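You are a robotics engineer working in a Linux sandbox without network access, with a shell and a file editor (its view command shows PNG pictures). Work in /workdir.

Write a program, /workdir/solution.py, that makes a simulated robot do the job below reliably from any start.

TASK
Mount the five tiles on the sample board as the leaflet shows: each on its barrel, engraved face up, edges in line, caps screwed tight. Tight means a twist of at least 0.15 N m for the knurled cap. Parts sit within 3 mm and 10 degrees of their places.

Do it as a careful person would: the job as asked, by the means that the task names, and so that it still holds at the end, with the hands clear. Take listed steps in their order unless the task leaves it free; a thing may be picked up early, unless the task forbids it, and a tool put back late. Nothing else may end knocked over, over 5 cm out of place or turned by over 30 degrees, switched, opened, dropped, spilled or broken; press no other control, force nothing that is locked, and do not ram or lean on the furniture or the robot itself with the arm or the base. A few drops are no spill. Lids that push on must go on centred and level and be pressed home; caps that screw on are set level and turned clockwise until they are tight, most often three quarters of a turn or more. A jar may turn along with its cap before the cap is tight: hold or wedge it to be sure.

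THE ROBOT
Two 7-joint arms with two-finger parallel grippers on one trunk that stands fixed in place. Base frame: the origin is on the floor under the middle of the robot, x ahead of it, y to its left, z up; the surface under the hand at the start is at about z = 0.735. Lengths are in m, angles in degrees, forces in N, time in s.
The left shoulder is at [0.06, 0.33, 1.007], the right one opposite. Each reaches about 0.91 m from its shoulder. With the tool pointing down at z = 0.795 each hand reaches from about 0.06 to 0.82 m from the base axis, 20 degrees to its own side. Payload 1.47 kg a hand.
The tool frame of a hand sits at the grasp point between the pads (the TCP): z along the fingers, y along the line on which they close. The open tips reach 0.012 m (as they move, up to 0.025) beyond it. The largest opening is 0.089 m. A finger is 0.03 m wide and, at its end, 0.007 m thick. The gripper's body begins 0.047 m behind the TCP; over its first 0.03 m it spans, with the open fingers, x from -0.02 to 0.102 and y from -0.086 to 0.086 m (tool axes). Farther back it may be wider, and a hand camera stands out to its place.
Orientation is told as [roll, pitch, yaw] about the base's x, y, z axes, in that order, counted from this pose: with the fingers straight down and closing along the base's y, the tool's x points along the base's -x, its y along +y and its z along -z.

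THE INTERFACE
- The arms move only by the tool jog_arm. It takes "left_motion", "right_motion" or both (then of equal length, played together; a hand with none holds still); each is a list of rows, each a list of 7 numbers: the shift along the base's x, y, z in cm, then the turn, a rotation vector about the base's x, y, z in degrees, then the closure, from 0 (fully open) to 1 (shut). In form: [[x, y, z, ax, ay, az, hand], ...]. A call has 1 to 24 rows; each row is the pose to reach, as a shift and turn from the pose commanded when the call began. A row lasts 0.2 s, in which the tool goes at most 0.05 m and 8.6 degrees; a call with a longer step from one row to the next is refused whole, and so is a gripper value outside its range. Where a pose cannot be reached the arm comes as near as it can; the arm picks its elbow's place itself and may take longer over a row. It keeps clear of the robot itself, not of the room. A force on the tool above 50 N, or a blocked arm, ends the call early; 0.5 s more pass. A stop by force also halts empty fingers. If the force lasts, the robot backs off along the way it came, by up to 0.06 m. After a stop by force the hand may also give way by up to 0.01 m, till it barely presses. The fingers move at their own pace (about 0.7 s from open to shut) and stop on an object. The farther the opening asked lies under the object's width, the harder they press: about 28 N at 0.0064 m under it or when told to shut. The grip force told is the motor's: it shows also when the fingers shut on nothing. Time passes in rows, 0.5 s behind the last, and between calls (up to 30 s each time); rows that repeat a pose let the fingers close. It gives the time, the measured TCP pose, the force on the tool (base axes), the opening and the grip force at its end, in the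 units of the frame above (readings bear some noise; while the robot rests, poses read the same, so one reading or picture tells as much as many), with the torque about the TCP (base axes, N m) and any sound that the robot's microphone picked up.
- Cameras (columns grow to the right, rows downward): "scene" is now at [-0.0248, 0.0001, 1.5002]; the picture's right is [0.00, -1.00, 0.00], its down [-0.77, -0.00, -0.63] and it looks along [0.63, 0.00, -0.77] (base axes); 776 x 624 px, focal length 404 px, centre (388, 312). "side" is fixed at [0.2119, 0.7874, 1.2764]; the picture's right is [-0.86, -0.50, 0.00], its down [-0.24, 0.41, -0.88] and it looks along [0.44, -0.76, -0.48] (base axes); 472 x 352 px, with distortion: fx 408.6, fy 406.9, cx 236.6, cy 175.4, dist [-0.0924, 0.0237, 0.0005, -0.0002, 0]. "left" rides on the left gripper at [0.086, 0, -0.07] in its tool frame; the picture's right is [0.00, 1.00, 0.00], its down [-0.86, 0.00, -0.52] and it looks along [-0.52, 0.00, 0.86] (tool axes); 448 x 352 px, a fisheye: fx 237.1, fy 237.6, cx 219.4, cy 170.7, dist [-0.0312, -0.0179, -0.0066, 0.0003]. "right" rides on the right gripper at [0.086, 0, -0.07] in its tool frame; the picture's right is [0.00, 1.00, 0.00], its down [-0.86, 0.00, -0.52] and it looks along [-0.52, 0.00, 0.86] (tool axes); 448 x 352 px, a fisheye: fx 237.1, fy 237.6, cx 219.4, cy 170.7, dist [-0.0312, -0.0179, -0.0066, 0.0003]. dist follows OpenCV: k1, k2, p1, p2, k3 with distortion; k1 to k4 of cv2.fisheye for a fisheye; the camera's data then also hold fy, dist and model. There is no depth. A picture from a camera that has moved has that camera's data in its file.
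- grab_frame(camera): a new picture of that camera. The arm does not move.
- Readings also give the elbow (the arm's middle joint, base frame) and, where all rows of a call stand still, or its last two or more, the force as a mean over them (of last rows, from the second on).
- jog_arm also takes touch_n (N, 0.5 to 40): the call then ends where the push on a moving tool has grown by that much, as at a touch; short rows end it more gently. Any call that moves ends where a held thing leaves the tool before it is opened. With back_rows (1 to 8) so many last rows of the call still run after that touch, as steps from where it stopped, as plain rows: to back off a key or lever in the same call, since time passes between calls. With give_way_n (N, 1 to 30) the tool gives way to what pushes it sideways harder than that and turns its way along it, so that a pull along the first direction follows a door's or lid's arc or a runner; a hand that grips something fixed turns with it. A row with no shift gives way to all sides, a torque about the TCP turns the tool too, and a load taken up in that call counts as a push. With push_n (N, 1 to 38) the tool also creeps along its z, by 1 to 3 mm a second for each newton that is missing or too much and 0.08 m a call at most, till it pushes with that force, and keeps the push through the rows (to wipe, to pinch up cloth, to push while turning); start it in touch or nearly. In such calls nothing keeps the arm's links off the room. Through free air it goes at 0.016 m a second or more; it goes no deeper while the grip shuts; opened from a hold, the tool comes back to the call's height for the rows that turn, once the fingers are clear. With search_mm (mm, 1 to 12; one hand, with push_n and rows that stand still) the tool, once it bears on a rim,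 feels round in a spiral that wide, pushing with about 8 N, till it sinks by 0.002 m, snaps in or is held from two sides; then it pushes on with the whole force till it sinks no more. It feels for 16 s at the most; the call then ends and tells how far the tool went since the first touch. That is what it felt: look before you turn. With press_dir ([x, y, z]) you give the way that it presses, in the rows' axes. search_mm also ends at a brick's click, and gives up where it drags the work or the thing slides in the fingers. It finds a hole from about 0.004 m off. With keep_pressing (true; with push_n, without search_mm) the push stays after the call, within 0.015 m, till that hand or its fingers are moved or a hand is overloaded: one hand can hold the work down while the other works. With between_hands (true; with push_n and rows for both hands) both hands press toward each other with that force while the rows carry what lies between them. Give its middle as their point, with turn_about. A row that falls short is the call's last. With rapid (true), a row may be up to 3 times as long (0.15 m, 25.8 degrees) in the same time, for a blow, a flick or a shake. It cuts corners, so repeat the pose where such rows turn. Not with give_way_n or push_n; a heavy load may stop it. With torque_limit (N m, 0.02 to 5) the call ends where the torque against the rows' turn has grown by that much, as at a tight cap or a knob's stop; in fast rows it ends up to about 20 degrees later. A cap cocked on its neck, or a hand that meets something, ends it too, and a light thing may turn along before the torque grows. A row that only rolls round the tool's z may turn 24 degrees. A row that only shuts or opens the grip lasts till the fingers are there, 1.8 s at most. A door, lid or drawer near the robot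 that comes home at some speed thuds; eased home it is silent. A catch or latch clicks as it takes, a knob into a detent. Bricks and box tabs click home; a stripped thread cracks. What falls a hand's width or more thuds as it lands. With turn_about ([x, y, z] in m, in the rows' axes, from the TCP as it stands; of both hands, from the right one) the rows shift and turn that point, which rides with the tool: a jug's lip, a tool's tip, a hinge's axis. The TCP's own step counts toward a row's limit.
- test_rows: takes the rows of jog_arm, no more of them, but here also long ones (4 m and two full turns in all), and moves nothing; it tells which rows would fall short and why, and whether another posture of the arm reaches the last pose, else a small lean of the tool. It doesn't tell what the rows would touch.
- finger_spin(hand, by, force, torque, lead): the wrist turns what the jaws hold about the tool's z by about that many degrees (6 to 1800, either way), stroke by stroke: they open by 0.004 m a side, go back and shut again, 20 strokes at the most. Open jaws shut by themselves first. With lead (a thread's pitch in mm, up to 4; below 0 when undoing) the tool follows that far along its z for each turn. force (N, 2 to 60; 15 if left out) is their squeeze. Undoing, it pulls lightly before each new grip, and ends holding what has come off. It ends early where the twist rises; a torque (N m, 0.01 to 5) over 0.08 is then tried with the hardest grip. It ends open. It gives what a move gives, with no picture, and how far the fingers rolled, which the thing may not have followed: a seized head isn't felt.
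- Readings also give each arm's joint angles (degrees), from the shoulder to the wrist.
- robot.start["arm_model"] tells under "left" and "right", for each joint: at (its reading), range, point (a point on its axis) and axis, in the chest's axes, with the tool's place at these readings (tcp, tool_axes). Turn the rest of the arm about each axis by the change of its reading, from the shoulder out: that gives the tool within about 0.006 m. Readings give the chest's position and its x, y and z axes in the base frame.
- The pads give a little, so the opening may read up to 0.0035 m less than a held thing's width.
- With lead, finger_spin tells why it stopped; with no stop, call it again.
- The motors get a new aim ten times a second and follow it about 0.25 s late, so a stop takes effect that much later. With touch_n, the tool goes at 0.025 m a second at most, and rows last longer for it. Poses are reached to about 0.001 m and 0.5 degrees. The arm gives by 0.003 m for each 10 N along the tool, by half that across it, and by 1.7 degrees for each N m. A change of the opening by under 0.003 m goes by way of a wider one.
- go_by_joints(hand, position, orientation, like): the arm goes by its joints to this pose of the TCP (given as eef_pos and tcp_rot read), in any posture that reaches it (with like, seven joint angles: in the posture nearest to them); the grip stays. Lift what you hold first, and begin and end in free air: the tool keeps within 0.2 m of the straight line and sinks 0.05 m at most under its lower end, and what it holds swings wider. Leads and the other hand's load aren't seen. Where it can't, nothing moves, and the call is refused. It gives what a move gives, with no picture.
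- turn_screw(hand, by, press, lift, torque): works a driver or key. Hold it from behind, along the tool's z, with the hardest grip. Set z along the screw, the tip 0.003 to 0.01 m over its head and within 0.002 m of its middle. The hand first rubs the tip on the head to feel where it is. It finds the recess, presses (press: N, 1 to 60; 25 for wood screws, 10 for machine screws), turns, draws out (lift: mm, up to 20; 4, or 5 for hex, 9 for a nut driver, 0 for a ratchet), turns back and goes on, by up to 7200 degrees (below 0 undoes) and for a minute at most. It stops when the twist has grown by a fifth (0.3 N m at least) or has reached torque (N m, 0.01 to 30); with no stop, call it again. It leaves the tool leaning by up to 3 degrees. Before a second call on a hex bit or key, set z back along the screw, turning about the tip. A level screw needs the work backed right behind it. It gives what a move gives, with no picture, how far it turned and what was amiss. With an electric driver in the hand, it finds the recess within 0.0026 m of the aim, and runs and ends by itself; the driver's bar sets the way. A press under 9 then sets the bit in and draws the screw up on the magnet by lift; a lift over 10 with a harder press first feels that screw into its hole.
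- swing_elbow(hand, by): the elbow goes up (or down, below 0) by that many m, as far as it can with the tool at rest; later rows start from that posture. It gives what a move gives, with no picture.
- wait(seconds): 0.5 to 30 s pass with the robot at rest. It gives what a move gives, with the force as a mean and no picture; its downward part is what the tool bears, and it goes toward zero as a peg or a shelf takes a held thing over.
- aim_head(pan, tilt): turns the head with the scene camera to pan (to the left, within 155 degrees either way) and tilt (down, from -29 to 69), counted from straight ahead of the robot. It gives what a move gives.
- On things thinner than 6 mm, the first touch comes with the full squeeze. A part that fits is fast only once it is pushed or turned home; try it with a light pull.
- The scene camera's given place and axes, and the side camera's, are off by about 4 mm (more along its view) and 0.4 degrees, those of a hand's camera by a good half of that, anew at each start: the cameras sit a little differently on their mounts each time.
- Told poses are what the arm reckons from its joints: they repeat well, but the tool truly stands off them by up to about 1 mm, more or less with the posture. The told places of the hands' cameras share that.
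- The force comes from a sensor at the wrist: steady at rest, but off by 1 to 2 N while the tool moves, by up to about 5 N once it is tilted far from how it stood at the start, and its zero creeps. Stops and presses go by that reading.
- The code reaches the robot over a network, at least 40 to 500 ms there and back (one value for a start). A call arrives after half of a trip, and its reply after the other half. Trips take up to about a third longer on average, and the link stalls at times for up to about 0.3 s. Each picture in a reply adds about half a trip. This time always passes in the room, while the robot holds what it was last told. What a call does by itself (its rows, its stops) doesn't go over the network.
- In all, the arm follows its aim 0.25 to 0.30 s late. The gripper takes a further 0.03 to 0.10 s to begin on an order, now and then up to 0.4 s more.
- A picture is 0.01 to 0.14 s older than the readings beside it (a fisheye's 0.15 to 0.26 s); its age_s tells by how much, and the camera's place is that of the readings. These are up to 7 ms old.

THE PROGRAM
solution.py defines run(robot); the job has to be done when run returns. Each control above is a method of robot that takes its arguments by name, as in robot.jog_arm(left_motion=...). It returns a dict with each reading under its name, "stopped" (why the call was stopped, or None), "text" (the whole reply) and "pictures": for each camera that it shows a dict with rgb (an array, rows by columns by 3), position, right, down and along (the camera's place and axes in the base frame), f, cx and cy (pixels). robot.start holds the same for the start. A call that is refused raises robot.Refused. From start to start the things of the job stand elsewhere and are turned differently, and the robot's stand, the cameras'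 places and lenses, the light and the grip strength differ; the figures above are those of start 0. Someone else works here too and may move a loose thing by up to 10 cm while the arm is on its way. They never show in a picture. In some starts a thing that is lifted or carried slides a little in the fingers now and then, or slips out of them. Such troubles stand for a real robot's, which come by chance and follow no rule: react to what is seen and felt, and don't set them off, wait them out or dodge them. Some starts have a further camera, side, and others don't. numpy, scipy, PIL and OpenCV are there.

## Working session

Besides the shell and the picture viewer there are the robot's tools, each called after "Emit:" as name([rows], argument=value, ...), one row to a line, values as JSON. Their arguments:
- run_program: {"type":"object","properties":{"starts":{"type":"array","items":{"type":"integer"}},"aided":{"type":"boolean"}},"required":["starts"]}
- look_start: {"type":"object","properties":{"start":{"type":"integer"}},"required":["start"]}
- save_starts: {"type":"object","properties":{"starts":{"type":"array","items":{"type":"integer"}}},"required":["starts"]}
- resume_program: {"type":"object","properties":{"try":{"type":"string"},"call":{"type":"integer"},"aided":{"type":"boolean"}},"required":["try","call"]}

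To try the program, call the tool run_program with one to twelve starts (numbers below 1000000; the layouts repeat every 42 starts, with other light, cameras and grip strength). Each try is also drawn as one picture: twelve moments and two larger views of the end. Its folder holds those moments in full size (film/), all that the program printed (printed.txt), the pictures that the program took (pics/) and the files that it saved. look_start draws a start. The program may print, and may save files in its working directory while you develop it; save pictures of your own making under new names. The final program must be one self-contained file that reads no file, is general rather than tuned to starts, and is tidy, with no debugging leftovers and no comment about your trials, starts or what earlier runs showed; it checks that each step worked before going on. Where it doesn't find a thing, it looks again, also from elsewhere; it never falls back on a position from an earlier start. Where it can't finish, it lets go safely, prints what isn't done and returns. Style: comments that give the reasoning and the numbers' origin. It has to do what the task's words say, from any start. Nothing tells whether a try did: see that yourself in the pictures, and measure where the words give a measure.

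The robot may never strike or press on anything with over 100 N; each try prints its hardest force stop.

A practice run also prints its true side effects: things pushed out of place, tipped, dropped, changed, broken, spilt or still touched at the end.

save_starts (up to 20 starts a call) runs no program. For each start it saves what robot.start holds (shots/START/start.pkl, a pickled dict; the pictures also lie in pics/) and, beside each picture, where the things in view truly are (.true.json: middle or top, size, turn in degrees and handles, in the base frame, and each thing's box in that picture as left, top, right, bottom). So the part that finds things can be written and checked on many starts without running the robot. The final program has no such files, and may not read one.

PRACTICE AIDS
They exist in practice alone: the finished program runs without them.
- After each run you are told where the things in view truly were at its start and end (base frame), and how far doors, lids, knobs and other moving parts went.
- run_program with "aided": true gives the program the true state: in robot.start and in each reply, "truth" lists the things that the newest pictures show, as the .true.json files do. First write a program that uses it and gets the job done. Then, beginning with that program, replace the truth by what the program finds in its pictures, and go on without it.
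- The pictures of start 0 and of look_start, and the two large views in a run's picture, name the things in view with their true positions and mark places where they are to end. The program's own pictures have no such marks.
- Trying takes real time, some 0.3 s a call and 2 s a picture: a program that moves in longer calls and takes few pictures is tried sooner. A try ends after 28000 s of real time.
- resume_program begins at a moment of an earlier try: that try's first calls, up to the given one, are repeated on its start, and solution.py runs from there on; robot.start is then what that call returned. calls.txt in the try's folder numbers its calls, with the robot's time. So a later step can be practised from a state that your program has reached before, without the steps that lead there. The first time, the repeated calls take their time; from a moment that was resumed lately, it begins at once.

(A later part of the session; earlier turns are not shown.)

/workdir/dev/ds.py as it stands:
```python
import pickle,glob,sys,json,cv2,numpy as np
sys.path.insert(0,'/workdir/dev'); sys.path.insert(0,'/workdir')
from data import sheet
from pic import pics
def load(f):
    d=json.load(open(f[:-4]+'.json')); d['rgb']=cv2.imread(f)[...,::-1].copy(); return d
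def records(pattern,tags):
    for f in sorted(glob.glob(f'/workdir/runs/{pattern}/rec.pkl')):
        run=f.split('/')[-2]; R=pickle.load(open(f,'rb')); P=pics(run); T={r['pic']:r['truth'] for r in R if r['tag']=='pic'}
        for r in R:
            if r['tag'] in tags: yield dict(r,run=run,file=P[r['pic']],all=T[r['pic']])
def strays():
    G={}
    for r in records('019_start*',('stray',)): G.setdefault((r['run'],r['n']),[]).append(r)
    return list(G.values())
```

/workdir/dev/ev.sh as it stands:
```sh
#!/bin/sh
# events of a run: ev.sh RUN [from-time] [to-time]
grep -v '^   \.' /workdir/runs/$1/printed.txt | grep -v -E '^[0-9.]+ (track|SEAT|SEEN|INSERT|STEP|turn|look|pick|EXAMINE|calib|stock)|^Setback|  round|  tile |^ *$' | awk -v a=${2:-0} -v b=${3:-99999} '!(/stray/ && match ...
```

```bash
cd /workdir; ls runs/025_start180 runs/025_start180/film; grep -E '^[0-9.]+ stock' runs/025_start180/printed.txt | cut -c1-250 | tail -3; awk '$2>=655 && $2<=692' runs/025_start180/printed.txt | cut -c1-220
```

```text
runs/025_start180:
calls.txt
film
film.png
pics
printed.txt
rec.pkl
solution.py

runs/025_start180/film:
00_0s.png
01_48s.png
02_108s.png
03_172s.png
04_264s.png
05_362s.png
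06_521s.png
07_659s.png
08_737s.png
09_854s.png
10_1000s.png
11_1139s.png
788.7 stock [0.46 0.08 197.03] [0.71 0.06 7.23] ((teal, [0.4260 0.2580]), (cap, [0.6056 -0.0838]), (red, [0.4800 0.3800]), (None, [0.3499 0.3307]), (None, [0.3144 -0.1948]), (None, [0.6530 0.2520]), (None, [0.3381 -0.0885]))
826.4 stock [0.46 0.08 197.00] [0.72 0.05 8.56] ((teal, [0.4260 0.2580]), (cap, [0.6056 -0.0838]), (red, [0.4800 0.3800]), (None, [0.3499 0.3307]), (None, [0.3144 -0.1948]), (None, [0.6530 0.2520]), (None, [0.3381 -0.0885]))
866.2 stock [0.47 0.08 197.05] [0.72 0.05 8.56] ((teal, [0.4260 0.2580]), (cap, [0.6056 -0.0838]), (red, [0.4800 0.3800]), (None, [0.3144 -0.1948]), (None, [0.3499 0.3307]), (None, [0.6530 0.2520]), (None, [0.3381 -0.0885]))
   . 655.8 l jog 2 {} [0.5400 0.2597 0.7966] h-8 l-0.1 w0.0541 F [-0.1, 0.6, -0.4] Mz 0.01 J7 -21.0 
   . 658.5 l jog 11 {'touch_n': 5} [0.5408 0.2599 0.7574] h-8 l0.1 w0.0541 F [-0.3, 0.6, 2.3] Mz 0.0 J7 -24.6 
   . 659.5 l jog 1 {} [0.5403 0.2598 0.7559] h-8 l0.1 w0.0659 F [-0.1, 0.6, -0.3] Mz 0.01 J7 -24.7 
   . 660.7 l jog 2 {} [0.5396 0.2596 0.8359] h-8 l0.2 w0.0659 F [0.0, 0.3, 0.0] Mz 0.0 J7 -16.6 
   . 662.1 l jog 4 {} [0.4871 0.3280 0.8645] h-9 l11.8 w0.0890 F [-0.1, 0.4, 0.0] Mz 0.01 J7 3.1 
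   . 663.5 l jog 4 {} [0.4705 0.2095 0.8648] h-8 l11.8 w0.0890 F [-0.2, 0.8, 0.0] Mz -0.01 J7 22.0 
   . 664.8 l jog 3 {} [0.5040 0.2658 0.8654] h-8 l12.3 w0.0890 F [-0.1, 0.2, -0.2] Mz 0.01 J7 5.2 
   . 666.9 l jog 6 {} [0.5438 0.2606 0.8406] h-9 l-22.2 w0.0678 F [0.2, 0.8, -0.6] Mz 0.06 J7 -18.3 
   . 670.7 l jog 16 {'touch_n': 4} [0.5434 0.2605 0.7632] h-9 l-22.2 w0.0678 F [-0.1, 0.6, -0.4] Mz 0.04 J7 -20.5 
   . 672.4 l jog 1 {} [0.5436 0.2607 0.7634] h-9 l-22.2 w0.0541 F [-0.8, 0.5, 2.2] Mz 0.03 J7 -20.5 
   . 673.4 l jog 2 {} [0.5423 0.2605 0.8354] h-9 l-22.3 w0.0541 F [0.1, 0.9, -1.0] Mz 0.06 J7 -17.8 
   . 675.9 l jog 9 {} [0.3964 0.5447 0.8360] h33 l-21.9 w0.0541 F [0.5, 0.6, -0.5] Mz 0.02 J7 -20.6 
   . 679.5 l jog 15 {} [0.3965 0.5449 0.8359] h33 l64.4 w0.0541 F [-1.9, 1.2, -1.3] Mz -0.26 J7 -108.4 
   . 680.3 l jog 1 {} [0.3965 0.5452 0.8340] h33 l64.3 w0.0541 F [-1.8, 1.1, -1.0] Mz -0.23 J7 -95.0 
   . 681.5 l jog 15 {'touch_n': 5} [0.3968 0.5450 0.8291] h33 l63.6 w0.0541 F [-1.7, 1.2, -1.1] Mz -0.23 J7 -89.6 
   . 682.5 l jog 1 {} [0.3967 0.5449 0.8355] h33 l63.9 w0.0541 F [-1.7, 1.2, -1.1] Mz -0.23 J7 -89.4 
   . 686.1 l jog 13 {} [0.4832 0.3810 0.8355] h7 l-22.2 w0.0541 F [0.5, 0.6, -0.7] Mz 0.04 J7 -30.8 
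   . 687.1 l jog 2 {} [0.4825 0.3802 0.8006] h7 l-22.1 w0.0541 F [0.3, 0.7, -0.5] Mz 0.05 J7 -31.6 
   . 690.1 l jog 11 {'touch_n': 5} [0.4829 0.3810 0.7635] h7 l-22.1 w0.0541 F [0.1, 0.8, -0.4] Mz 0.04 J7 -32.7 stopped in row 11 (left hand): the force on the tool changed by as much as was asked; the commanded pose now
   . 691.1 l jog 1 {} [0.4829 0.3810 0.7635] h7 l-22.1 w0.0659 F [0.2, 0.7, -0.7] Mz 0.03 J7 -32.7 
```

```bash
cd /workdir; awk '($1=="." && $2>=2085 && $2<=2152) || ($1+0>=2085 && $1+0<=2152)' runs/025_start205/printed.txt | cut -c1-200; echo; awk '($1=="." && $2>=1925 && $2<=1950) || ($1+0>=1925 && $1+0<=1950)' runs/025_start184/printed.txt | cut -c1-200
```

```text
   . 2086.1 l jog 13 {} [0.6218 0.1342 0.8160] h121 l-0.1 w0.0218 F [-1.6, -2.1, 0.8] Mz 0.01 J7 153.8 
2086.1 turn teal 49 [-1.60 -2.10 0.80] -139.678 140.322 False
   . 2087.1 l jog 1 {} [0.6228 0.1353 0.8162] h121 l-0.4 w0.0340 F [0.2, 0.0, 0.1] Mz -0.01 J7 154.0 
   . 2088.0 l jog 1 {} [0.6222 0.1348 0.8245] h121 l0.3 w0.0340 F [0.1, -0.2, 0.0] Mz 0.0 J7 153.8 
   . 2091.2 l jog 13 {} [0.6222 0.1347 0.8250] h-159 l0.4 w0.0340 F [-0.2, -0.5, 0.2] Mz -0.01 J7 -107.3 
   . 2092.0 l jog 1 {} [0.6225 0.1351 0.8157] h-159 l-0.2 w0.0340 F [0.4, -0.4, 0.1] Mz -0.01 J7 -106.5 
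   . 2093.3 l jog 1 {} [0.6224 0.1353 0.8154] h-159 l-0.2 w0.0218 F [0.1, 0.3, 0.2] Mz -0.01 J7 -106.5 
   . 2096.5 l jog 13 {} [0.6216 0.1339 0.8163] h121 l-0.3 w0.0218 F [-1.1, -2.4, 0.5] Mz -0.01 J7 154.2 
2096.5 turn teal -231 [-1.10 -2.40 0.50] -139.678 140.322 False
   . 2097.5 l jog 1 {} [0.6222 0.1358 0.8161] h121 l0.2 w0.0340 F [0.2, 0.0, 0.3] Mz -0.01 J7 154.4 
   . 2098.3 l jog 1 {} [0.6219 0.1350 0.8252] h121 l-0.3 w0.0340 F [0.1, 0.1, 0.2] Mz -0.01 J7 153.8 
   . 2101.5 l jog 13 {} [0.6220 0.1347 0.8255] h-159 l-0.2 w0.0340 F [0.0, -0.6, 0.2] Mz -0.01 J7 -106.7 
   . 2102.3 l jog 1 {} [0.6219 0.1350 0.8168] h-159 l-0.1 w0.0340 F [0.0, 0.0, 0.4] Mz 0.0 J7 -106.3 
   . 2103.3 l jog 1 {} [0.6219 0.1352 0.8167] h-159 l-0.1 w0.0211 F [0.3, -0.1, 0.4] Mz 0.0 J7 -106.3 
   . 2105.2 l jog 6 {} [0.6205 0.1354 0.8170] h-30 l-0.5 w0.0211 F [-4.9, 2.4, 2.2] Mz -0.02 J7 15.3 
2105.2 turn teal -360 [-4.90 2.40 2.20] -139.678 140.322 False
   . 2106.3 l jog 5 {'touch_n': 3} [0.6204 0.1353 0.8170] h-30 l-0.4 w0.0211 F [-3.3, 0.8, 0.1] Mz -0.02 J7 15.5 stopped in row 3 (left hand): the force on the tool changed by as much as was asked; th
2106.3 SETBACK the cap does not come off
   . 2107.4 l jog 1 {} [0.6227 0.1352 0.8179] h-30 l0.0 w0.0329 F [0.2, -0.1, 0.2] Mz -0.01 J7 15.6 
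   . 2108.4 l jog 1 {} [0.6221 0.1352 0.8368] h-30 l0.0 w0.0329 F [0.4, -0.4, 0.2] Mz -0.01 J7 14.8 
   . 2109.6 l jog 3 {} [0.5465 0.1614 0.9306] h-30 l0.2 w0.0329 F [-0.2, 0.5, 0.0] Mz -0.01 J7 11.4 
   . 2111.9 l park [0.2498 0.5203 0.9998] h90 l0.0 w0.0329 F [-0.1, -0.2, 0.3] Mz -0.01 J7 45.1 
2111.9 STEP (red, red)
   . 2116.2 l jog 13 {} [0.5280 0.0862 0.8801] h57 l0.2 w0.0888 F [0.1, 0.0, 0.3] Mz -0.01 J7 97.5 
   . 2119.4 l jog 12 {} [0.5130 0.1357 0.8801] h-24 l-0.1 w0.0888 F [0.1, -0.2, 0.3] Mz -0.01 J7 17.2 
   . 2122.5 l jog 12 {} [0.5595 0.1589 0.8797] h-103 l0.0 w0.0888 F [0.4, -0.2, 0.3] Mz -0.01 J7 -55.7 
2122.5 calib left [0.52 0.13 346.76] [-2.40 2.02 3.58 -5.17 -0.72 -0.25] 506 0.735
2122.5 stock [0.52 0.13 346.76] [0.78 0.09 -6.24] ((teal, [0.5250 0.5450]), (cap, [0.4800 0.0050]), (red, [0.5700 -0.0400]), (None, [0.6787 0.0277]))
   . 2126.7 l jog 12 {} [0.4832 0.2118 0.8652] h-24 l12.0 w0.0888 F [0.1, -0.1, 0.2] Mz 0.0 J7 8.6 
   . 2128.3 l jog 4 {} [0.4347 0.1017 0.8655] h-23 l12.0 w0.0888 F [0.0, 0.0, 0.4] Mz 0.0 J7 23.8 
   . 2129.7 l jog 3 {} [0.4819 0.1472 0.8655] h-23 l11.9 w0.0888 F [0.0, 0.0, 0.2] Mz 0.0 J7 0.7 
2129.7 EXAMINE cap [0.5155 0.1323] 3
2129.7   round [0.5334 0.1200] tall barrel [0.1852 0.2388 0.2075] lying 0.264 r 11.736 raised 0.289 rough 0.182
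2129.7   stray cap score 0.715 [0.5009 0.1637 0.7771] [266.15 26.50 17.98]
2129.7 GRASP left cap [0.5009 0.1637] 0.767 [-0.0299 -0.4453 0.8949] swing -73.177 lean 0 width 0.022 gap 0.004
   . 2135.1 l jog 11 {} [0.5023 0.1734 0.8417] h-94 l0.2 w0.0363 F [0.2, -0.2, 0.0] Mz 0.0 J7 -89.3 
   . 2137.7 l jog 10 {'touch_n': 4} [0.5016 0.1737 0.7940] h-94 l-0.0 w0.0363 F [0.3, -0.1, 0.4] Mz -0.01 J7 -95.2 
   . 2138.7 l jog 1 {} [0.5014 0.1736 0.7941] h-94 l0.1 w0.0233 F [0.1, -0.2, 0.2] Mz -0.01 J7 -95.2 
   . 2139.7 l jog 1 {} [0.5016 0.1738 0.8360] h-94 l0.1 w0.0233 F [0.2, 0.2, -0.1] Mz -0.01 J7 -89.6 
   . 2142.7 l jog 12 {} [0.5305 0.2613 0.8359] h-8 l0.0 w0.0233 F [0.0, -0.2, -0.2] Mz -0.01 J7 -26.6 
   . 2143.7 l jog 2 {} [0.5297 0.2614 0.8001] h-8 l-0.1 w0.0233 F [0.0, 0.0, -0.3] Mz -0.01 J7 -29.5 
   . 2145.9 l jog 11 {'touch_n': 5} [0.5305 0.2613 0.7800] h-8 l-0.1 w0.0233 F [0.0, 0.1, 0.7] Mz -0.01 J7 -31.4 stopped in row 8 (left hand): the force on the tool changed by as much as was asked; th
2145.9 put down cap [0.5400 0.2600] lean 0 above 20.069 [-113.80 -36.10 120.50 124.20 45.10 45.50 -31.40] the force on the tool changed by as much
   . 2146.9 l jog 2 {} [0.5296 0.2610 0.8363] h-8 l-0.1 w0.0233 F [0.3, 0.0, -0.2] Mz -0.01 J7 -26.7 
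   . 2148.1 l jog 3 {} [0.6054 0.2469 0.8356] h-8 l-0.1 w0.0233 F [0.0, -0.2, -0.2] Mz -0.01 J7 -26.9 
   . 2149.2 l jog 2 {} [0.6050 0.2474 0.7996] h-8 l-0.1 w0.0233 F [0.2, 0.0, -0.3] Mz 0.0 J7 -28.8 
   . 2151.3 l jog 11 {'touch_n': 5} [0.6054 0.2468 0.7799] h-9 l-0.0 w0.0233 F [-0.3, -0.1, 1.1] Mz -0.01 J7 -29.1 stopped in row 8 (left hand): the force on the tool changed by as much as was asked; 
2151.3 put down cap [0.6150 0.2450] lean 0 above 19.969 [-124.90 -45.90 126.10 105.90 46.30 53.10 -29.10] the force on the tool changed by as much

   . 1928.0 r jog 12 {} [0.5666 0.1262 0.8249] h-95 l0.2 w0.0334 F [0.4, 0.3, -0.4] Mz -0.02 J7 147.4 
   . 1929.2 r jog 1 {} [0.5665 0.1267 0.8159] h-95 l0.1 w0.0334 F [0.3, 0.1, -0.3] Mz -0.02 J7 147.6 
   . 1930.4 r jog 1 {} [0.5661 0.1267 0.8156] h-95 l0.1 w0.0217 F [-0.6, 0.0, 0.0] Mz -0.02 J7 147.6 
   . 1933.7 r jog 12 {} [0.5663 0.1266 0.8165] h180 l-0.3 w0.0213 F [0.1, 0.5, 0.0] Mz -0.01 J7 -115.5 
1933.7 turn red -199 [0.1000 0.5000 0.0000] -137.055 137.945 False
   . 1935.0 r jog 1 {} [0.5663 0.1265 0.8164] h180 l-0.3 w0.0334 F [0.3, 0.1, -0.2] Mz -0.02 J7 -115.4 
   . 1936.0 r jog 1 {} [0.5658 0.1274 0.8254] h180 l0.2 w0.0334 F [0.1, 0.1, -0.3] Mz -0.02 J7 -116.1 
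   . 1939.2 r jog 12 {} [0.5665 0.1271 0.8251] h-95 l0.2 w0.0334 F [0.6, -0.2, -0.6] Mz -0.02 J7 148.0 
   . 1940.3 r jog 1 {} [0.5662 0.1265 0.8174] h-95 l0.1 w0.0334 F [0.3, 0.0, 0.0] Mz -0.02 J7 147.9 
   . 1941.5 r jog 1 {} [0.5661 0.1264 0.8171] h-95 l0.1 w0.0217 F [0.9, 0.1, 0.1] Mz -0.01 J7 147.9 
   . 1943.7 r jog 7 {} [0.5662 0.1267 0.8177] h66 l0.0 w0.0213 F [-0.4, -1.1, 1.8] Mz -0.02 J7 -5.0 
1943.7 turn red -360 [-0.40 -1.10 1.80] -137.055 137.945 False
   . 1945.1 r jog 5 {'touch_n': 3} [0.5662 0.1267 0.8177] h66 l0.0 w0.0213 F [0.3, -0.1, -0.1] Mz 0.01 J7 -4.9 stopped in row 3 (right hand): the force on the tool changed by as much as was asked; the
1945.1 SETBACK the cap does not come off
   . 1946.4 r jog 1 {} [0.5662 0.1268 0.8177] h66 l0.0 w0.0334 F [0.2, -0.1, -0.2] Mz -0.01 J7 -4.9 
   . 1947.5 r jog 1 {} [0.5659 0.1269 0.8361] h66 l-0.0 w0.0334 F [0.1, -0.1, -0.3] Mz -0.03 J7 -5.6 
   . 1949.0 r jog 3 {} [0.5072 0.0726 0.9301] h66 l0.1 w0.0334 F [0.0, 0.0, -0.3] Mz -0.02 J7 -2.3 
```

```bash
cd /workdir; for s in 206 207 171; do echo ==== $s; W=130 sh dev/ev.sh 025_start$s | grep -v -E 'SEARCH|put down|DOWN|TWIST' | head -60; done; cat dev/pic.py; cat dev/x3.py
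```

```text
==== 206
UNDO MODE {np.str_('white'), np.str_('teal'), np.str_('black')} {'white'}
51.4 SETBACK the fingers did not close on the short barrel
54.7 PARK REFUSED [0.5023 0.2453 0.9296] [-75.50 34.60 96.90 122.60 -37.80 67.20 -41.50]
219.6 SETBACK the tall barrel has slipped out of the fingers
247.8   stray tall barrel score 0.596 [0.4699 -0.1729 0.7489] [219.91 10.60 49.78]
247.8 GRASP right tall barrel [0.4699 -0.1729] 0.739 [-0.1411 -0.1180 0.9829] swing 18.944 lean 0 width 0.024 gap 0.035
269.7   stray tall barrel score 0.449 [0.5365 -0.2849 0.7451] [126.49 90.00 74.21]
283.1 SETBACK the tall barrel has slipped out of the fingers
312.3   stray tall barrel score 0.696 [0.5578 -0.1169 0.7643] [271.79 0.00 20.54]
312.3 GRASP right tall barrel [0.5578 -0.1169] 0.754 [0.0000 0.0000 1.0000] swing -3.177 lean 0 width 0.024 gap 0.020
367.9 FLIP white
367.9 GRASP left white [0.4968 0.3170] 0.735 [-0.0000 -0.0000 -1.0000] swing -12.758 lean -22 width 0.054 gap 0.035
393.5 FLIPPED (((0.505, 0.369, 0.739), 180))
403.2 GRASP left white [0.5042 0.3684] 0.735 [-0.0000 -0.0000 -1.0000] swing 27.862 lean -22 width 0.054 gap 0.009
440.0   stray white score 0.662 [0.4756 0.3095 0.7630] [174.41 90.00 31.54]
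445.4 DRAG white [0.4756 0.3095] 0.753 [-0.9952 0.0975 0.0000] way [0.0500 0.0000] touched True 35.500
448.0   dragged [50.17 -0.20 29.10] [0.2000 0.2000 0.5000]
453.4   stray white score 0.813 [0.5030 0.3085 0.7409] [76.76 0.00 7.36]
453.4 GRASP left white [0.5030 0.3085] 0.736 [0.0000 0.0000 1.0000] swing 26.911 lean 0 width 0.054 gap 0.030
475.9   stray white score 0.841 [0.6293 0.3052 0.7396] [319.74 0.00 38.02]
475.9 GRASP left white [0.6293 0.3052] 0.735 [0.0000 0.0000 1.0000] swing 0.255 lean 0 width 0.054 gap 0.035
498.3   stray white score 0.841 [0.6448 0.3648 0.7403] [326.11 0.00 37.63]
498.3 GRASP left white [0.6448 0.3648] 0.735 [-0.0000 0.0000 1.0000] swing 0.346 lean 0 width 0.054 gap 0.042
522.4   stray white score 0.846 [0.6305 0.3050 0.7403] [355.47 0.00 2.30]
522.4 GRASP left white [0.6305 0.3050] 0.735 [0.0000 0.0000 1.0000] swing 0.283 lean 0 width 0.054 gap 0.036
548.9   stray white score 0.857 [0.6449 0.3654 0.7405] [324.85 0.00 38.30]
548.9 GRASP left white [0.6449 0.3654] 0.735 [-0.0000 0.0000 1.0000] swing -0.315 lean 0 width 0.054 gap 0.041
578.0   stray white score 0.860 [0.6458 0.3051 0.7403] [353.11 0.00 4.44]
578.0 GRASP left white [0.6458 0.3051] 0.735 [0.0000 0.0000 1.0000] swing -0.015 lean 0 width 0.054 gap 0.042
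601.5   stray white score 0.824 [0.6602 0.3650 0.7412] [326.63 0.00 36.05]
601.5 GRASP left white [0.6602 0.3650] 0.736 [-0.0000 0.0000 1.0000] swing -0.665 lean 0 width 0.054 gap 0.041
625.4   stray white score 0.843 [0.6015 0.3653 0.7407] [380.05 0.00 -16.97]
625.4 GRASP left white [0.6015 0.3653] 0.736 [-0.0000 0.0000 1.0000] swing -0.644 lean 0 width 0.054 gap 0.047
648.1 GRASP left white [0.6599 0.3811] 0.735 [-0.0000 -0.0000 -1.0000] swing -0.538 lean -22 width 0.054 gap 0.036
737.2 FLIP black
737.2 GRASP right black [0.5448 -0.2945] 0.735 [-0.0000 -0.0000 -1.0000] swing -24.786 lean -22 width 0.054 gap 0.060
768.3 FLIPPED (((0.519, -0.242, 0.739), 180))
780.0 GRASP right black [0.5183 -0.2411] 0.735 [-0.0000 -0.0000 -1.0000] swing 0.023 lean -22 width 0.054 gap 0.030
882.0 FLIP teal
882.0 GRASP left teal [0.7334 0.0512] 0.735 [-0.0000 -0.0000 -1.0000] swing -112.586 lean -22 width 0.054 gap 0.008
889.2 SETBACK the left arm fell short
1094.4 ASKEW white
1108.5 GRASP left white [0.5974 0.1541] 0.763 [0.0000 0.0000 1.0000] swing 2.929 lean 0 width 0.054 gap 0.006
1116.7 SETBACK the fingers did not close on the white
1816.2 DISMOUNT
1902.1 SETBACK the cap has slipped out of the fingers
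1981.6 SETBACK the hand does not turn
All done.
==== 207
UNDO MODE {np.str_('red'), np.str_('black'), np.str_('beige')} {'black'}
268.0 FLIP beige
268.0 GRASP right beige [0.3574 -0.1232] 0.735 [-0.0000 -0.0000 -1.0000] swing -8.545 lean -22 width 0.054 gap 0.018
300.4 FLIPPED (((0.334, -0.059, 0.739), 180))
314.3 GRASP right beige [0.3341 -0.0589] 0.735 [-0.0000 -0.0000 -1.0000] swing 8.084 lean -22 width 0.054 gap 0.024
401.6 FLIP black
401.6 GRASP right black [0.5956 -0.3260] 0.735 [-0.0000 -0.0000 -1.0000] swing -84.767 lean -22 width 0.054 gap 0.027
438.8 FLIPPED (((0.383, -0.054, 0.762), 90))
453.5   stray black score 0.635 [0.3829 -0.0548 0.7622] [44.02 90.00 31.71]
460.6 DRAG black [0.3829 -0.0548] 0.752 [0.7191 0.6949 0.0000] way [0.0500 0.0000] touched True 36.676
463.5   dragged [49.45 -0.77 35.08] [0.5000 0.1000 0.8000]
507.8 FLIP red
507.8 GRASP left red [0.5658 0.4107] 0.735 [-0.0000 -0.0000 -1.0000] swing 13.596 lean -22 width 0.054 gap 0.062
541.0 FLIPPED (((0.457, 0.403, 0.739), 180))
553.3 GRASP left red [0.4565 0.4032] 0.735 [-0.0000 -0.0000 -1.0000] swing 1.329 lean -22 width 0.054 gap 0.032
591.8   stray red score 0.709 [0.4379 0.5147 0.7630] [23.52 90.00 29.73]
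598.6 DRAG red [0.4379 0.5147] 0.753 [0.9169 0.3990 0.0000] way [0.0500 0.0000] touched True 36.018
601.5   dragged [49.72 -0.59 34.62] [-0.1000 0.2000 -0.2000]
608.8 GRASP left red [0.4763 0.5132] 0.735 [-0.0000 -0.0000 -1.0000] swing 25.550 lean -22 width 0.054 gap 0.051
649.0   stray red score 0.694 [0.4908 0.3253 0.7617] [176.48 90.00 32.20]
655.1 DRAG red [0.4908 0.3253] 0.752 [-0.9981 0.0614 0.0000] way [0.0500 0.0000] touched True 37.441
658.0   dragged [49.95 0.06 28.44] [0.0000 0.1000 -0.1000]
664.8 GRASP left red [0.5179 0.3224] 0.735 [-0.0000 -0.0000 -1.0000] swing 28.264 lean -22 width 0.054 gap 0.008
704.6 GRASP left red [0.4831 0.5220] 0.735 [-0.0000 -0.0000 -1.0000] swing 25.235 lean -22 width 0.054 gap 0.008
1224.3 ASKEW black
1241.5 GRASP left black [0.5036 -0.1333] 0.763 [0.0000 0.0000 1.0000] swing -30.486 lean 0 width 0.054 gap 0.006
1251.2 SETBACK the fingers did not close on the black
1613.2 DISMOUNT
1718.7 GRASP right red [0.5450 0.0512] 0.777 [0.0000 0.0000 1.0000] swing -10.294 lean 0 width 0.054 gap 0.015
1834.0 GRASP right teal [0.5413 -0.0729] 0.777 [0.0000 0.0000 1.0000] swing -0.274 lean 0 width 0.054 gap 0.015
1925.9 SETBACK the red has slipped out of the fingers
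1959.5   stray red score 0.537 [0.4865 0.0624 0.7545] [332.48 0.00 62.43]
1959.5 GRASP left red [0.4865 0.0624] 0.749 [-0.0000 0.0000 1.0000] swing -52.980 lean 0 width 0.054 gap 0.002
All done.
==== 171
UNDO MODE {np.str_('beige'), np.str_('white'), np.str_('red')} {'black'}
195.6 FLIP white
195.6 GRASP left white [0.4370 0.5373] 0.735 [-0.0000 -0.0000 -1.0000] swing -23.214 lean -22 width 0.054 gap 0.098
234.8 FLIPPED (((0.439, 0.473, 0.739), 180))
244.1 GRASP left white [0.4378 0.4733] 0.735 [-0.0000 -0.0000 -1.0000] swing -7.412 lean -22 width 0.054 gap 0.035
278.0   stray white score 0.645 [0.4930 0.3762 0.7624] [8.06 90.00 33.58]
283.5 DRAG white [0.4930 0.3762] 0.752 [0.9901 0.1402 0.0000] way [0.0500 0.0000] touched True 36.445
286.1   dragged [50.76 -0.11 28.34] [-0.3000 0.1000 0.1000]
291.4 GRASP left white [0.5191 0.3796] 0.735 [-0.0000 -0.0000 -1.0000] swing 28.404 lean -22 width 0.054 gap 0.024
360.5 FLIP beige
360.5 GRASP right beige [0.5246 -0.4025] 0.735 [-0.0000 -0.0000 -1.0000] swing -11.038 lean -22 width 0.054 gap 0.064
390.3 FLIPPED (((0.391, -0.005, 0.739), 0))
404.3 SETBACK the fingers did not close on the beige
468.5 FLIP red
468.5 GRASP left red [0.6599 0.4128] 0.735 [-0.0000 -0.0000 -1.0000] swing 54.082 lean -22 width 0.054 gap 0.034
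497.6 FLIPPED (((0.528, 0.414, 0.739), 0))
890.5 ASKEW black
905.4 GRASP left black [0.5039 -0.0290] 0.763 [0.0000 0.0000 1.0000] swing -31.861 lean 0 width 0.054 gap 0.006
915.6 SETBACK the fingers did not close on the black
1216.5 DISMOUNT
1300.1 GRASP right red [0.5265 0.1547] 0.777 [0.0000 0.0000 1.0000] swing -12.314 lean 0 width 0.054 gap 0.015
1400.6 GRASP right teal [0.5343 0.0293] 0.777 [0.0000 0.0000 1.0000] swing -3.275 lean 0 width 0.054 gap 0.015
All done.
import glob,sys
def pics(run): return sorted([f for f in glob.glob(f'/workdir/runs/{run}/pics/*.png') if not f.split('/')[-1].startswith('000_')],key=lambda f:int(f.split('/')[-1].split('_')[0]))
def at(run,t):
    ts=[float(l.split()[1]) for l in open(f'/workdir/runs/{run}/calls.txt') if 'grab_frame' in l]
    i=min(range(len(ts)),key=lambda i:abs(ts[i]-t-0.1)); return pics(run)[i]
if __name__=='__main__': print(*[at(sys.argv[1],float(t)) for t in sys.argv[2:]])
"""re-run examine offline on recorded views"""
from ds import *
import lib
from lib import *
log=[]; lib.dbg=lambda *a: log.append(a)
lib.rec=lambda *a,**k:None
class Fake:
    def __init__(s,views): s.views=list(views); s.camera_fix=None
    def bearing(s,xy): return 0.
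    def reaches(s,*a): return bool(s.views)
    def set_opening(s,w): pass
    def view(s): return s.views.pop(0)
CA=np.array([[0,1,0],[-0.857,0,-0.515],[-0.515,0,0.857]]).T
def mk(f,fix):
    v=View(load(f),fix); axes=v.told_axes@CA.T; pos=v.told_place-axes@(0.086,0,-0.07); half,tip=WIDEST/2,tip_length(WIDEST)
    for side in (-1,1):
        v.hide(pos+np.array([(x,side*(half+o),z) for x in (-0.017,0.017) for o,z in ((0,tip+0.002),(0.013,tip+0.002),(0,-0.05),(0.04,-0.05))])@axes.T)
    return v
SV={}
def examine(r):
    P=pics(r['run'])
    class R: start=pickle.load(open('/workdir/shots/0/start.pkl','rb'))
    job=Job(R()); b=job.bench; b.board=r['board']; b.mounted=r['mounted']
    if r['run'] not in SV:
        sv=Survey(View(load([p for p in P if p.endswith('scene.png')][0]))); sv.map_room(b.board); SV[r['run']]=sv
    b.survey=SV[r['run']]; b.leaflet_gap=lambda p:np.ones(p.shape[:-1])
    arm=Fake([mk(P[r['pic']-k],r['fix']) for k in range(r['n'])][::-1]); job.nearest_arm=lambda xy:arm; job.travel=lambda *a:None
    log.clear(); s=job.examine(r['kind'],r['centre'])
    return s,[l for l in log if 'stray' in l[0]]
if __name__=='__main__':
  for r in records(sys.argv[1],('examine',)):
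    if (r['kind'] in TILES)!=(sys.argv[2]=='tile'): continue
    if len(sys.argv)>3 and not float(sys.argv[3])<r['t']<float(sys.argv[4]): continue
    s,l=examine(r); name={'cap':'knurled cap'}.get(r['kind'],r['kind']+' tile' if r['kind'] in TILES else r['kind'])
    T=[(t['centre'],t['tilt']) for t in r['all'] if t['name']==name and abs(np.array(t['centre'][:2])-r['centre']).max()<0.1 and not any(norm(np.array(t['centre'])-np.r_[placed(STUDS[st],r['board']),seat_height(k,st)+HEIGHT[k]/2])<0.007 for k,st in r['mounted'])]
    print(r['run'][4:],round(r['t']),r['kind'],*['%.2f %s %.0f'%(x[3],np.round(x[4],3),x[5][1]) for x in l],T,flush=True)
```

```bash
cd /workdir; awk '($1=="." && $2>=1228 && $2<=1238) || ($1+0>=1228 && $1+0<=1238)' runs/025_start205/printed.txt | cut -c1-200; echo;  awk '($1+0>=450 && $1+0<=650)' runs/025_start206/printed.txt | grep -E 'tile|look' | cut -c1-200; echo; awk '($1=="." && $2>=1890 && $2<=1903) || ($1+0>=1890 && $1+0<=1903)' runs/025_start206/printed.txt | cut -c1-200;  awk '($1=="." && $2>=1960 && $2<=1983) || ($1+0>=1960 && $1+0<=1983)' runs/025_start206/printed.txt | cut -c1-200; cd dev; python3 x3.py '025_start205' round 2125 2135
```

```text
   . 1228.0 r jog 9 {} [0.4330 0.1365 0.7995] h113 l-0.3 w0.0215 F [1.0, -2.2, -0.3] Mz -0.01 J7 -40.2 
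1228.0 turn white 1250 [1.00 -2.20 -0.30] -138.769 136.231 False
   . 1229.0 r jog 1 {} [0.4320 0.1377 0.8002] h113 l-0.1 w0.0337 F [-0.2, 0.0, -0.4] Mz 0.0 J7 -40.1 
1229.0 GRASP right white [0.4323 0.1375] 0.763 [0.0000 0.0000 1.0000] swing 10.785 lean 0 width 0.054 gap 0.006
   . 1230.4 r jog 1 {} [0.4323 0.1372 0.8357] h113 l0.0 w0.0688 F [-0.5, 0.3, -0.4] Mz 0.0 J7 -41.6 
   . 1232.6 r jog 8 {} [0.4316 0.1373 0.8417] h62 l-0.1 w0.0688 F [-0.3, 0.2, -0.3] Mz -0.01 J7 4.0 
   . 1235.4 r jog 11 {'touch_n': 4} [0.4319 0.1370 0.7867] h62 l0.1 w0.0688 F [-0.5, 0.4, 0.1] Mz -0.01 J7 6.7 
   . 1237.0 r jog 1 {} [0.4328 0.1371 0.7872] h62 l0.2 w0.0596 F [1.7, 1.1, -0.1] Mz -0.01 J7 6.8 
1237.0 SETBACK the fingers did not close on the white

570.8   tile white [0.65 0.30 57.63] agree 0.970 168 raised 0.289 lines 0.003 marks 0.014
570.8 look white [0.6450 0.3050] -> None ((white, [0.6462 0.3049]))
648.1   tile white [0.66 0.38 4.33] agree 1.000 252 raised 1.644 lines 0.001 marks 0.003

   . 1890.8 l jog 1 {} [0.6299 0.0929 0.8167] h-160 l-0.1 w0.0335 F [0.2, -0.5, 1.7] Mz 0.0 J7 -111.9 
   . 1891.8 l jog 1 {} [0.6298 0.0929 0.8167] h-160 l-0.1 w0.0221 F [0.0, -0.4, 1.3] Mz 0.0 J7 -111.9 
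   . 1893.9 l jog 7 {} [0.6297 0.0929 0.8174] h-1 l-0.2 w0.0221 F [-0.4, -0.3, 1.7] Mz 0.0 J7 34.5 
1893.9 turn red -360 [-0.40 -0.30 1.70] -137.304 137.696 False
   . 1895.5 l jog 5 {'touch_n': 3} [0.6296 0.0926 0.8257] h-1 l-0.2 w0.0221 F [-0.2, -0.4, 1.0] Mz 0.0 J7 34.1 
   . 1896.3 l jog 1 {} [0.6295 0.0927 0.8253] h-1 l-0.2 w0.0221 F [0.0, -0.4, 1.0] Mz 0.0 J7 34.1 
   . 1897.2 l jog 1 {} [0.6297 0.0934 0.8350] h-1 l-0.3 w0.0221 F [-0.1, -0.7, 1.1] Mz -0.01 J7 33.7 
   . 1899.0 l jog 5 {} [0.4651 0.0951 0.8354] h-30 l0.4 w0.0221 F [0.1, -0.7, 1.5] Mz 0.0 J7 11.4 
   . 1900.0 l jog 2 {} [0.4647 0.0944 0.8000] h-30 l0.5 w0.0221 F [0.0, -0.5, 1.2] Mz 0.0 J7 15.5 
   . 1902.1 l jog 11 {'touch_n': 5} [0.4653 0.0949 0.7780] h-30 l0.3 w0.0000 F [-0.1, -0.4, 1.4] Mz 0.0 J7 17.0 stopped in row 8 (left hand): the held thing left the tool; the commanded pose is now th
1902.1 SETBACK the cap has slipped out of the fingers
   . 1962.8 r jog 6 {} [0.4128 0.0375 0.8649] h46 l-0.0 w0.0343 F [0.8, -1.1, 0.8] Mz -0.02 J7 13.4 
   . 1964.2 r jog 3 {} [0.4680 0.0961 0.8355] h47 l-0.1 w0.0343 F [0.7, -0.8, 0.9] Mz -0.02 J7 16.9 
1964.2   round [0.4679 0.0968] cap [0.4273 0.2486 0.4684] lying 0.305 r 10.350 raised 0.316 rough 0.028
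1964.2 look cap [0.4682 0.0957] -> (cap, [-0.2346 1.0512]) ()
1964.2 pick right cap gap 0.024 swing 0.000 lean 0
   . 1965.5 r jog 1 {} [0.4677 0.0968 0.8121] h46 l-0.1 w0.0343 F [0.5, -0.7, 0.9] Mz -0.02 J7 18.0 
   . 1968.6 r jog 11 {'touch_n': 5} [0.4681 0.0967 0.7619] h46 l-0.2 w0.0343 F [0.5, -0.7, 1.3] Mz -0.01 J7 19.7 
   . 1969.8 r jog 1 {} [0.4683 0.0965 0.7621] h46 l-0.2 w0.0221 F [0.7, -0.7, 1.2] Mz -0.02 J7 19.7 
   . 1970.9 r jog 2 {} [0.4681 0.0962 0.8360] h46 l0.1 w0.0221 F [1.2, -1.1, 0.4] Mz -0.03 J7 16.7 
   . 1973.0 r jog 7 {} [0.5832 0.0825 0.8645] h1 l-0.0 w0.0221 F [0.7, -0.8, 0.7] Mz -0.02 J7 47.9 
1973.0 track [0.7212 0.3316 -0.0771] raised -0.070 172 0.977 [0.1507 0.2539]
1973.0 SEEN red red 0.781 [0.0000 -0.7500 0.0000 0.0000 0.0000 0.0000]
   . 1974.2 r jog 2 {} [0.6306 0.0945 0.8363] h0 l-0.0 w0.0221 F [0.6, -0.4, 1.1] Mz -0.03 J7 43.6 
   . 1975.5 r jog 3 {'touch_n': 6} [0.6301 0.0946 0.8231] h0 l0.0 w0.0221 F [0.6, -0.5, 0.9] Mz -0.02 J7 43.9 
   . 1977.5 r jog 7 {'touch_n': 6} [0.6300 0.0946 0.8158] h0 l-0.0 w0.0221 F [-0.2, -1.3, 4.0] Mz -0.03 J7 44.1 
1977.5 INSERT cap red sink 3.301 err [-0.1451 0.0031] [-0.20 -1.30 4.00]
   . 1978.6 r jog 1 {} [0.6302 0.0948 0.8132] h0 l-0.0 w0.0341 F [0.7, -0.6, 1.0] Mz -0.02 J7 44.1 
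   . 1979.6 r jog 1 {} [0.6301 0.0943 0.8247] h0 l-0.0 w0.0341 F [0.9, -0.8, 1.1] Mz -0.03 J7 43.9 
   . 1980.5 r jog 1 {} [0.6304 0.0949 0.8166] h0 l-0.0 w0.0341 F [0.4, -0.7, 1.0] Mz -0.03 J7 43.9 
   . 1981.6 r jog 1 {} [0.6303 0.0948 0.8163] h0 l-0.0 w0.0221 F [0.7, -0.9, 1.1] Mz -0.01 J7 43.9 
1981.6 turn red 0 [0.7000 -0.9000 1.1000] -36.584 -36.584 False
1981.6 SETBACK the hand does not turn
   . 1982.6 r jog 1 {} [0.6303 0.0948 0.8163] h0 l-0.0 w0.0341 F [0.8, -0.8, 1.0] Mz -0.02 J7 43.9 
start205 2130 cap 0.72 [0.501 0.164 0.777] 27 []
```

```bash
cd /workdir; for s in 188 203; do echo ==== $s; W=140 sh dev/ev.sh 025_start$s | grep -v -E 'SEARCH|put down|DOWN|TWIST' | head -80; done; grep -n -i -E 'above 50|blocked|backs off|backed' runs/025_start*/printed.txt | cut -c1-260 | head
```

```text
==== 188
DROP MODE {('cap', 'red'), ('beige', 'beige'), ('cap', 'white'), ('tall barrel', 'teal'), ('cap', 'beige'), ('teal', 'teal'), ('short barrel
58.8 SETBACK the fingers did not close on the short barrel
159.9 BOARD SHIFT [-0.0396 0.0056 0.8587]
159.9 DROPPED short barrel t 0.118 (((0.611, 0.150, 0.756), 0), ((0.639, 0.028, 0.756), 0), ((0.753, -0.339, 0.742), 0))
159.9 SETBACK the short barrel has slipped out of the fingers
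392.9 DROPPED tall barrel t 0.176 (((0.527, -0.027, 0.749), 0))
392.9 SETBACK the tall barrel has slipped out of the fingers
544.0 DROPPED beige t 0.481 (((0.548, -0.255, 0.739), 0))
544.0 SETBACK the beige has slipped out of the fingers
762.2 DROPPED teal t 0.863 (((0.638, -0.038, 0.753), 0))
762.2 SETBACK the teal has slipped out of the fingers
810.5   stray teal score 0.711 [0.6373 -0.0391 0.7534] [286.82 0.00 49.19]
819.0 DRAG teal [0.6373 -0.0391] 0.748 [0.0000 0.0000 1.0000] way [-0.0500 0.0000] touched True 8.857
821.9   dragged [-49.62 0.56 8.96] [0.00 -0.40 2.90]
829.9   stray teal score 0.632 [0.5770 -0.0401 0.7476] [193.56 22.62 149.01]
839.1 DRAG teal [0.5770 -0.0401] 0.738 [-0.3739 -0.0902 0.9231] way [-0.0483 -0.0129] touched True 16.356
842.0   dragged [-48.63 -14.36 3.56] [-0.2000 -0.7000 -0.3000]
849.8   stray teal score 0.645 [0.5775 -0.0403 0.7475] [363.67 -18.44 -21.28]
849.8 GRASP right teal [0.5775 -0.0403] 0.738 [-0.3157 -0.0203 0.9486] swing -47.895 lean 0 width 0.054 gap -0.007
859.2   touch above 6.517
870.3 SETBACK the teal has slipped out of the fingers
990.0 DROPPED cap t 0.171 (((0.554, 0.499, 0.742), 180))
990.0 SETBACK the cap has slipped out of the fingers
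1137.4 DROPPED cap t 0.996 (((0.630, -0.009, 0.756), 0))
1137.4 SETBACK the cap has slipped out of the fingers
1184.5   stray cap score 0.641 [0.6282 -0.0081 0.7534] [156.14 0.00 106.43]
1184.5 GRASP right cap [0.6282 -0.0081] 0.747 [0.0000 0.0000 1.0000] swing 50.465 lean 0 width 0.022 gap 0.004
1194.1   touch above 24.325
1194.1 SETBACK the fingers met something beside the cap
1229.1   stray cap score 0.463 [0.6647 -0.0925 0.7741] [255.41 22.60 103.07]
1229.1 GRASP right cap [0.6647 -0.0925] 0.764 [-0.0968 -0.3720 0.9232] swing 53.971 lean 0 width 0.022 gap 0.008
1237.5   touch above 4.500
1240.0 SETBACK the fingers did not close on the cap
1275.4   stray cap score 0.474 [0.6648 -0.0920 0.7740] [259.63 21.83 83.65]
1275.4 GRASP right cap [0.6648 -0.0920] 0.764 [-0.0670 -0.3658 0.9283] swing -121.855 lean 0 width 0.022 gap 0.008
1286.2   touch above 4.627
1288.8 SETBACK the fingers did not close on the cap
1326.6   stray cap score 0.438 [0.6645 -0.0925 0.7752] [264.11 22.52 80.05]
1326.6 GRASP right cap [0.6645 -0.0925] 0.765 [-0.0393 -0.3810 0.9237] swing 42.664 lean 0 width 0.022 gap 0.008
1334.3   touch above 3.478
1336.9 SETBACK the fingers did not close on the cap
1381.8   stray cap score 0.639 [0.6276 -0.0084 0.7542] [213.47 0.00 49.19]
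1391.2 DRAG cap [0.6276 -0.0084] 0.747 [0.0000 0.0000 1.0000] way [-0.0250 -0.0433] touched True 15.926
1394.0   dragged [-24.63 -43.54 16.63] [-0.40 -0.10 4.50]
1404.1   stray cap score 0.492 [0.6118 -0.0390 0.7535] [9.69 0.00 46.53]
1404.1 GRASP right cap [0.6118 -0.0390] 0.747 [0.0000 0.0000 1.0000] swing -7.804 lean 0 width 0.022 gap 0.014
1481.8 SETBACK the black tile has turned out of line
1501.4 GRASP left black [0.6656 -0.0934] 0.763 [0.0000 0.0000 1.0000] swing -49.669 lean 12 width 0.054 gap 0.024
1519.9 SETBACK the black tile had turned out of line
1599.4 DROPPED cap t 0.997 (((0.669, 0.109, 0.792), 0))
1599.4 SETBACK the cap has slipped out of the fingers
1640.8   stray cap score 0.585 [0.6689 0.1089 0.7907] [145.73 0.00 37.67]
1640.8 GRASP left cap [0.6689 0.1089] 0.784 [0.0000 0.0000 1.0000] swing 59.957 lean 0 width 0.022 gap 0.006
1709.6 GRASP left cap [0.5541 0.4996] 0.735 [-0.0000 -0.0000 -1.0000] swing 1.060 lean -12 width 0.022 gap 0.167
1744.9   stray cap score 0.464 [0.6065 0.4935 0.7458] [376.81 90.00 26.68]
1744.9 GRASP left cap [0.6065 0.4935] 0.736 [0.9573 0.2892 0.0000] swing 0.151 lean -12 width 0.022 gap 0.168
All done.
==== 203
DROP MODE {('beige', 'beige'), ('cap', 'beige'), ('red', 'red'), ('short barrel', 'white'), ('tall barrel', 'teal'), ('cap', 'white'), ('cap
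58.4 DROPPED short barrel t 1 (((0.582, 0.197, 0.756), 0))
58.4 SETBACK the short barrel has slipped out of the fingers
87.3   stray short barrel score 0.693 [0.5811 0.1957 0.7563] [272.66 0.00 24.02]
87.3 GRASP left short barrel [0.5811 0.1957] 0.748 [0.0000 0.0000 1.0000] swing 14.455 lean 0 width 0.024 gap 0.011
213.5 SETBACK the fingers did not close on the short barrel
297.1 DROPPED tall barrel t 0.529 (((0.554, 0.193, 0.763), 0))
297.1 SETBACK the tall barrel has slipped out of the fingers
329.0   stray tall barrel score 0.640 [0.5526 0.1921 0.7623] [315.87 0.00 29.78]
329.0 GRASP left tall barrel [0.5526 0.1921] 0.752 [0.0000 0.0000 1.0000] swing -4.358 lean 0 width 0.024 gap 0.020
421.7 DROPPED beige t 0.265 (((0.582, -0.297, 0.739), 0))
421.7 SETBACK the beige has slipped out of the fingers
578.7 DROPPED red t 0.476 (((0.620, 0.301, 0.739), 0))
578.7 SETBACK the red has slipped out of the fingers
618.1   stray red score 0.746 [0.6193 0.3004 0.7396] [287.76 -4.29 -12.23]
618.1 GRASP left red [0.6193 0.3004] 0.735 [-0.0228 0.0712 0.9972] swing -21.476 lean 0 width 0.054 gap 0.012
702.6 BOARD SHIFT [0.04 0.01 4.36]
702.6 DROPPED cap t 0.090 (((0.534, 0.067, 0.742), 180))
702.6 SETBACK the cap has slipped out of the fingers
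731.1   stray cap score 0.456 [0.5338 0.0669 0.7415] [93.88 0.00 35.59]
731.1 GRASP left cap [0.5338 0.0669] 0.735 [0.0000 0.0000 1.0000] swing 29.050 lean 0 width 0.022 gap 0.007
795.2 DROPPED cap t 0.618 (((0.573, -0.013, 0.756), 0), ((0.481, 0.095, 0.742), 180))
795.2 SETBACK the cap has slipped out of the fingers
852.7   stray cap score 0.437 [0.5703 -0.0142 0.7538] [323.79 0.00 0.51]
852.7 GRASP left cap [0.5703 -0.0142] 0.747 [0.0000 0.0000 1.0000] swing -5.996 lean 0 width 0.022 gap 0.006
955.4 DROPPED cap t 1 (((0.619, 0.133, 0.792), 0))
955.4 SETBACK the cap has slipped out of the fingers
992.1   stray cap score 0.481 [0.6191 0.1294 0.7904] [87.98 26.79 66.71]
999.2 DRAG cap [0.6191 0.1294] 0.780 [0.0159 0.4504 0.8927] way [-0.0500 0.0000] touched True 18.656
1002.0   dragged [-49.77 0.34 10.86] [0.2000 0.1000 0.2000]
1035.0 GRASP left cap [0.4802 0.0946] 0.735 [0.0000 0.0000 1.0000] swing 9.257 lean 0 width 0.022 gap 0.024
1058.8 GRASP left cap [0.4797 0.1546] 0.735 [-0.0000 -0.0000 -1.0000] swing 2.676 lean -12 width 0.022 gap 0.006
1594.6 SETBACK the cap does not come off
Giving up: no cap is to be found
Not done: cap for the teal tile
runs/025_start171/printed.txt:250:   . 313.1 l jog 11 {'touch_n': 5} [0.3602 -0.1069 0.7855] h-56 l80.4 w0.0540 F [1.5, 0.7, 0.4] Mz -0.25 J7 21.2 stopped in row 11 (left hand): the arm was blocked (forearm on something outside); the commanded pose is now the 
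runs/025_start171/printed.txt:251:313.1 put down white [0.3750 -0.1300] lean 80 above 7.040 [76.80 64.50 -20.90 133.30 7.80 -93.20 21.20]  the arm was blocked (forearm on somethi
runs/025_start180/printed.txt:535:681.5 put down red [0.4200 0.5600] lean 80 above 50.640 [-97.00 -76.80 108.50 167.10 174.60 48.60 -89.60] 
```

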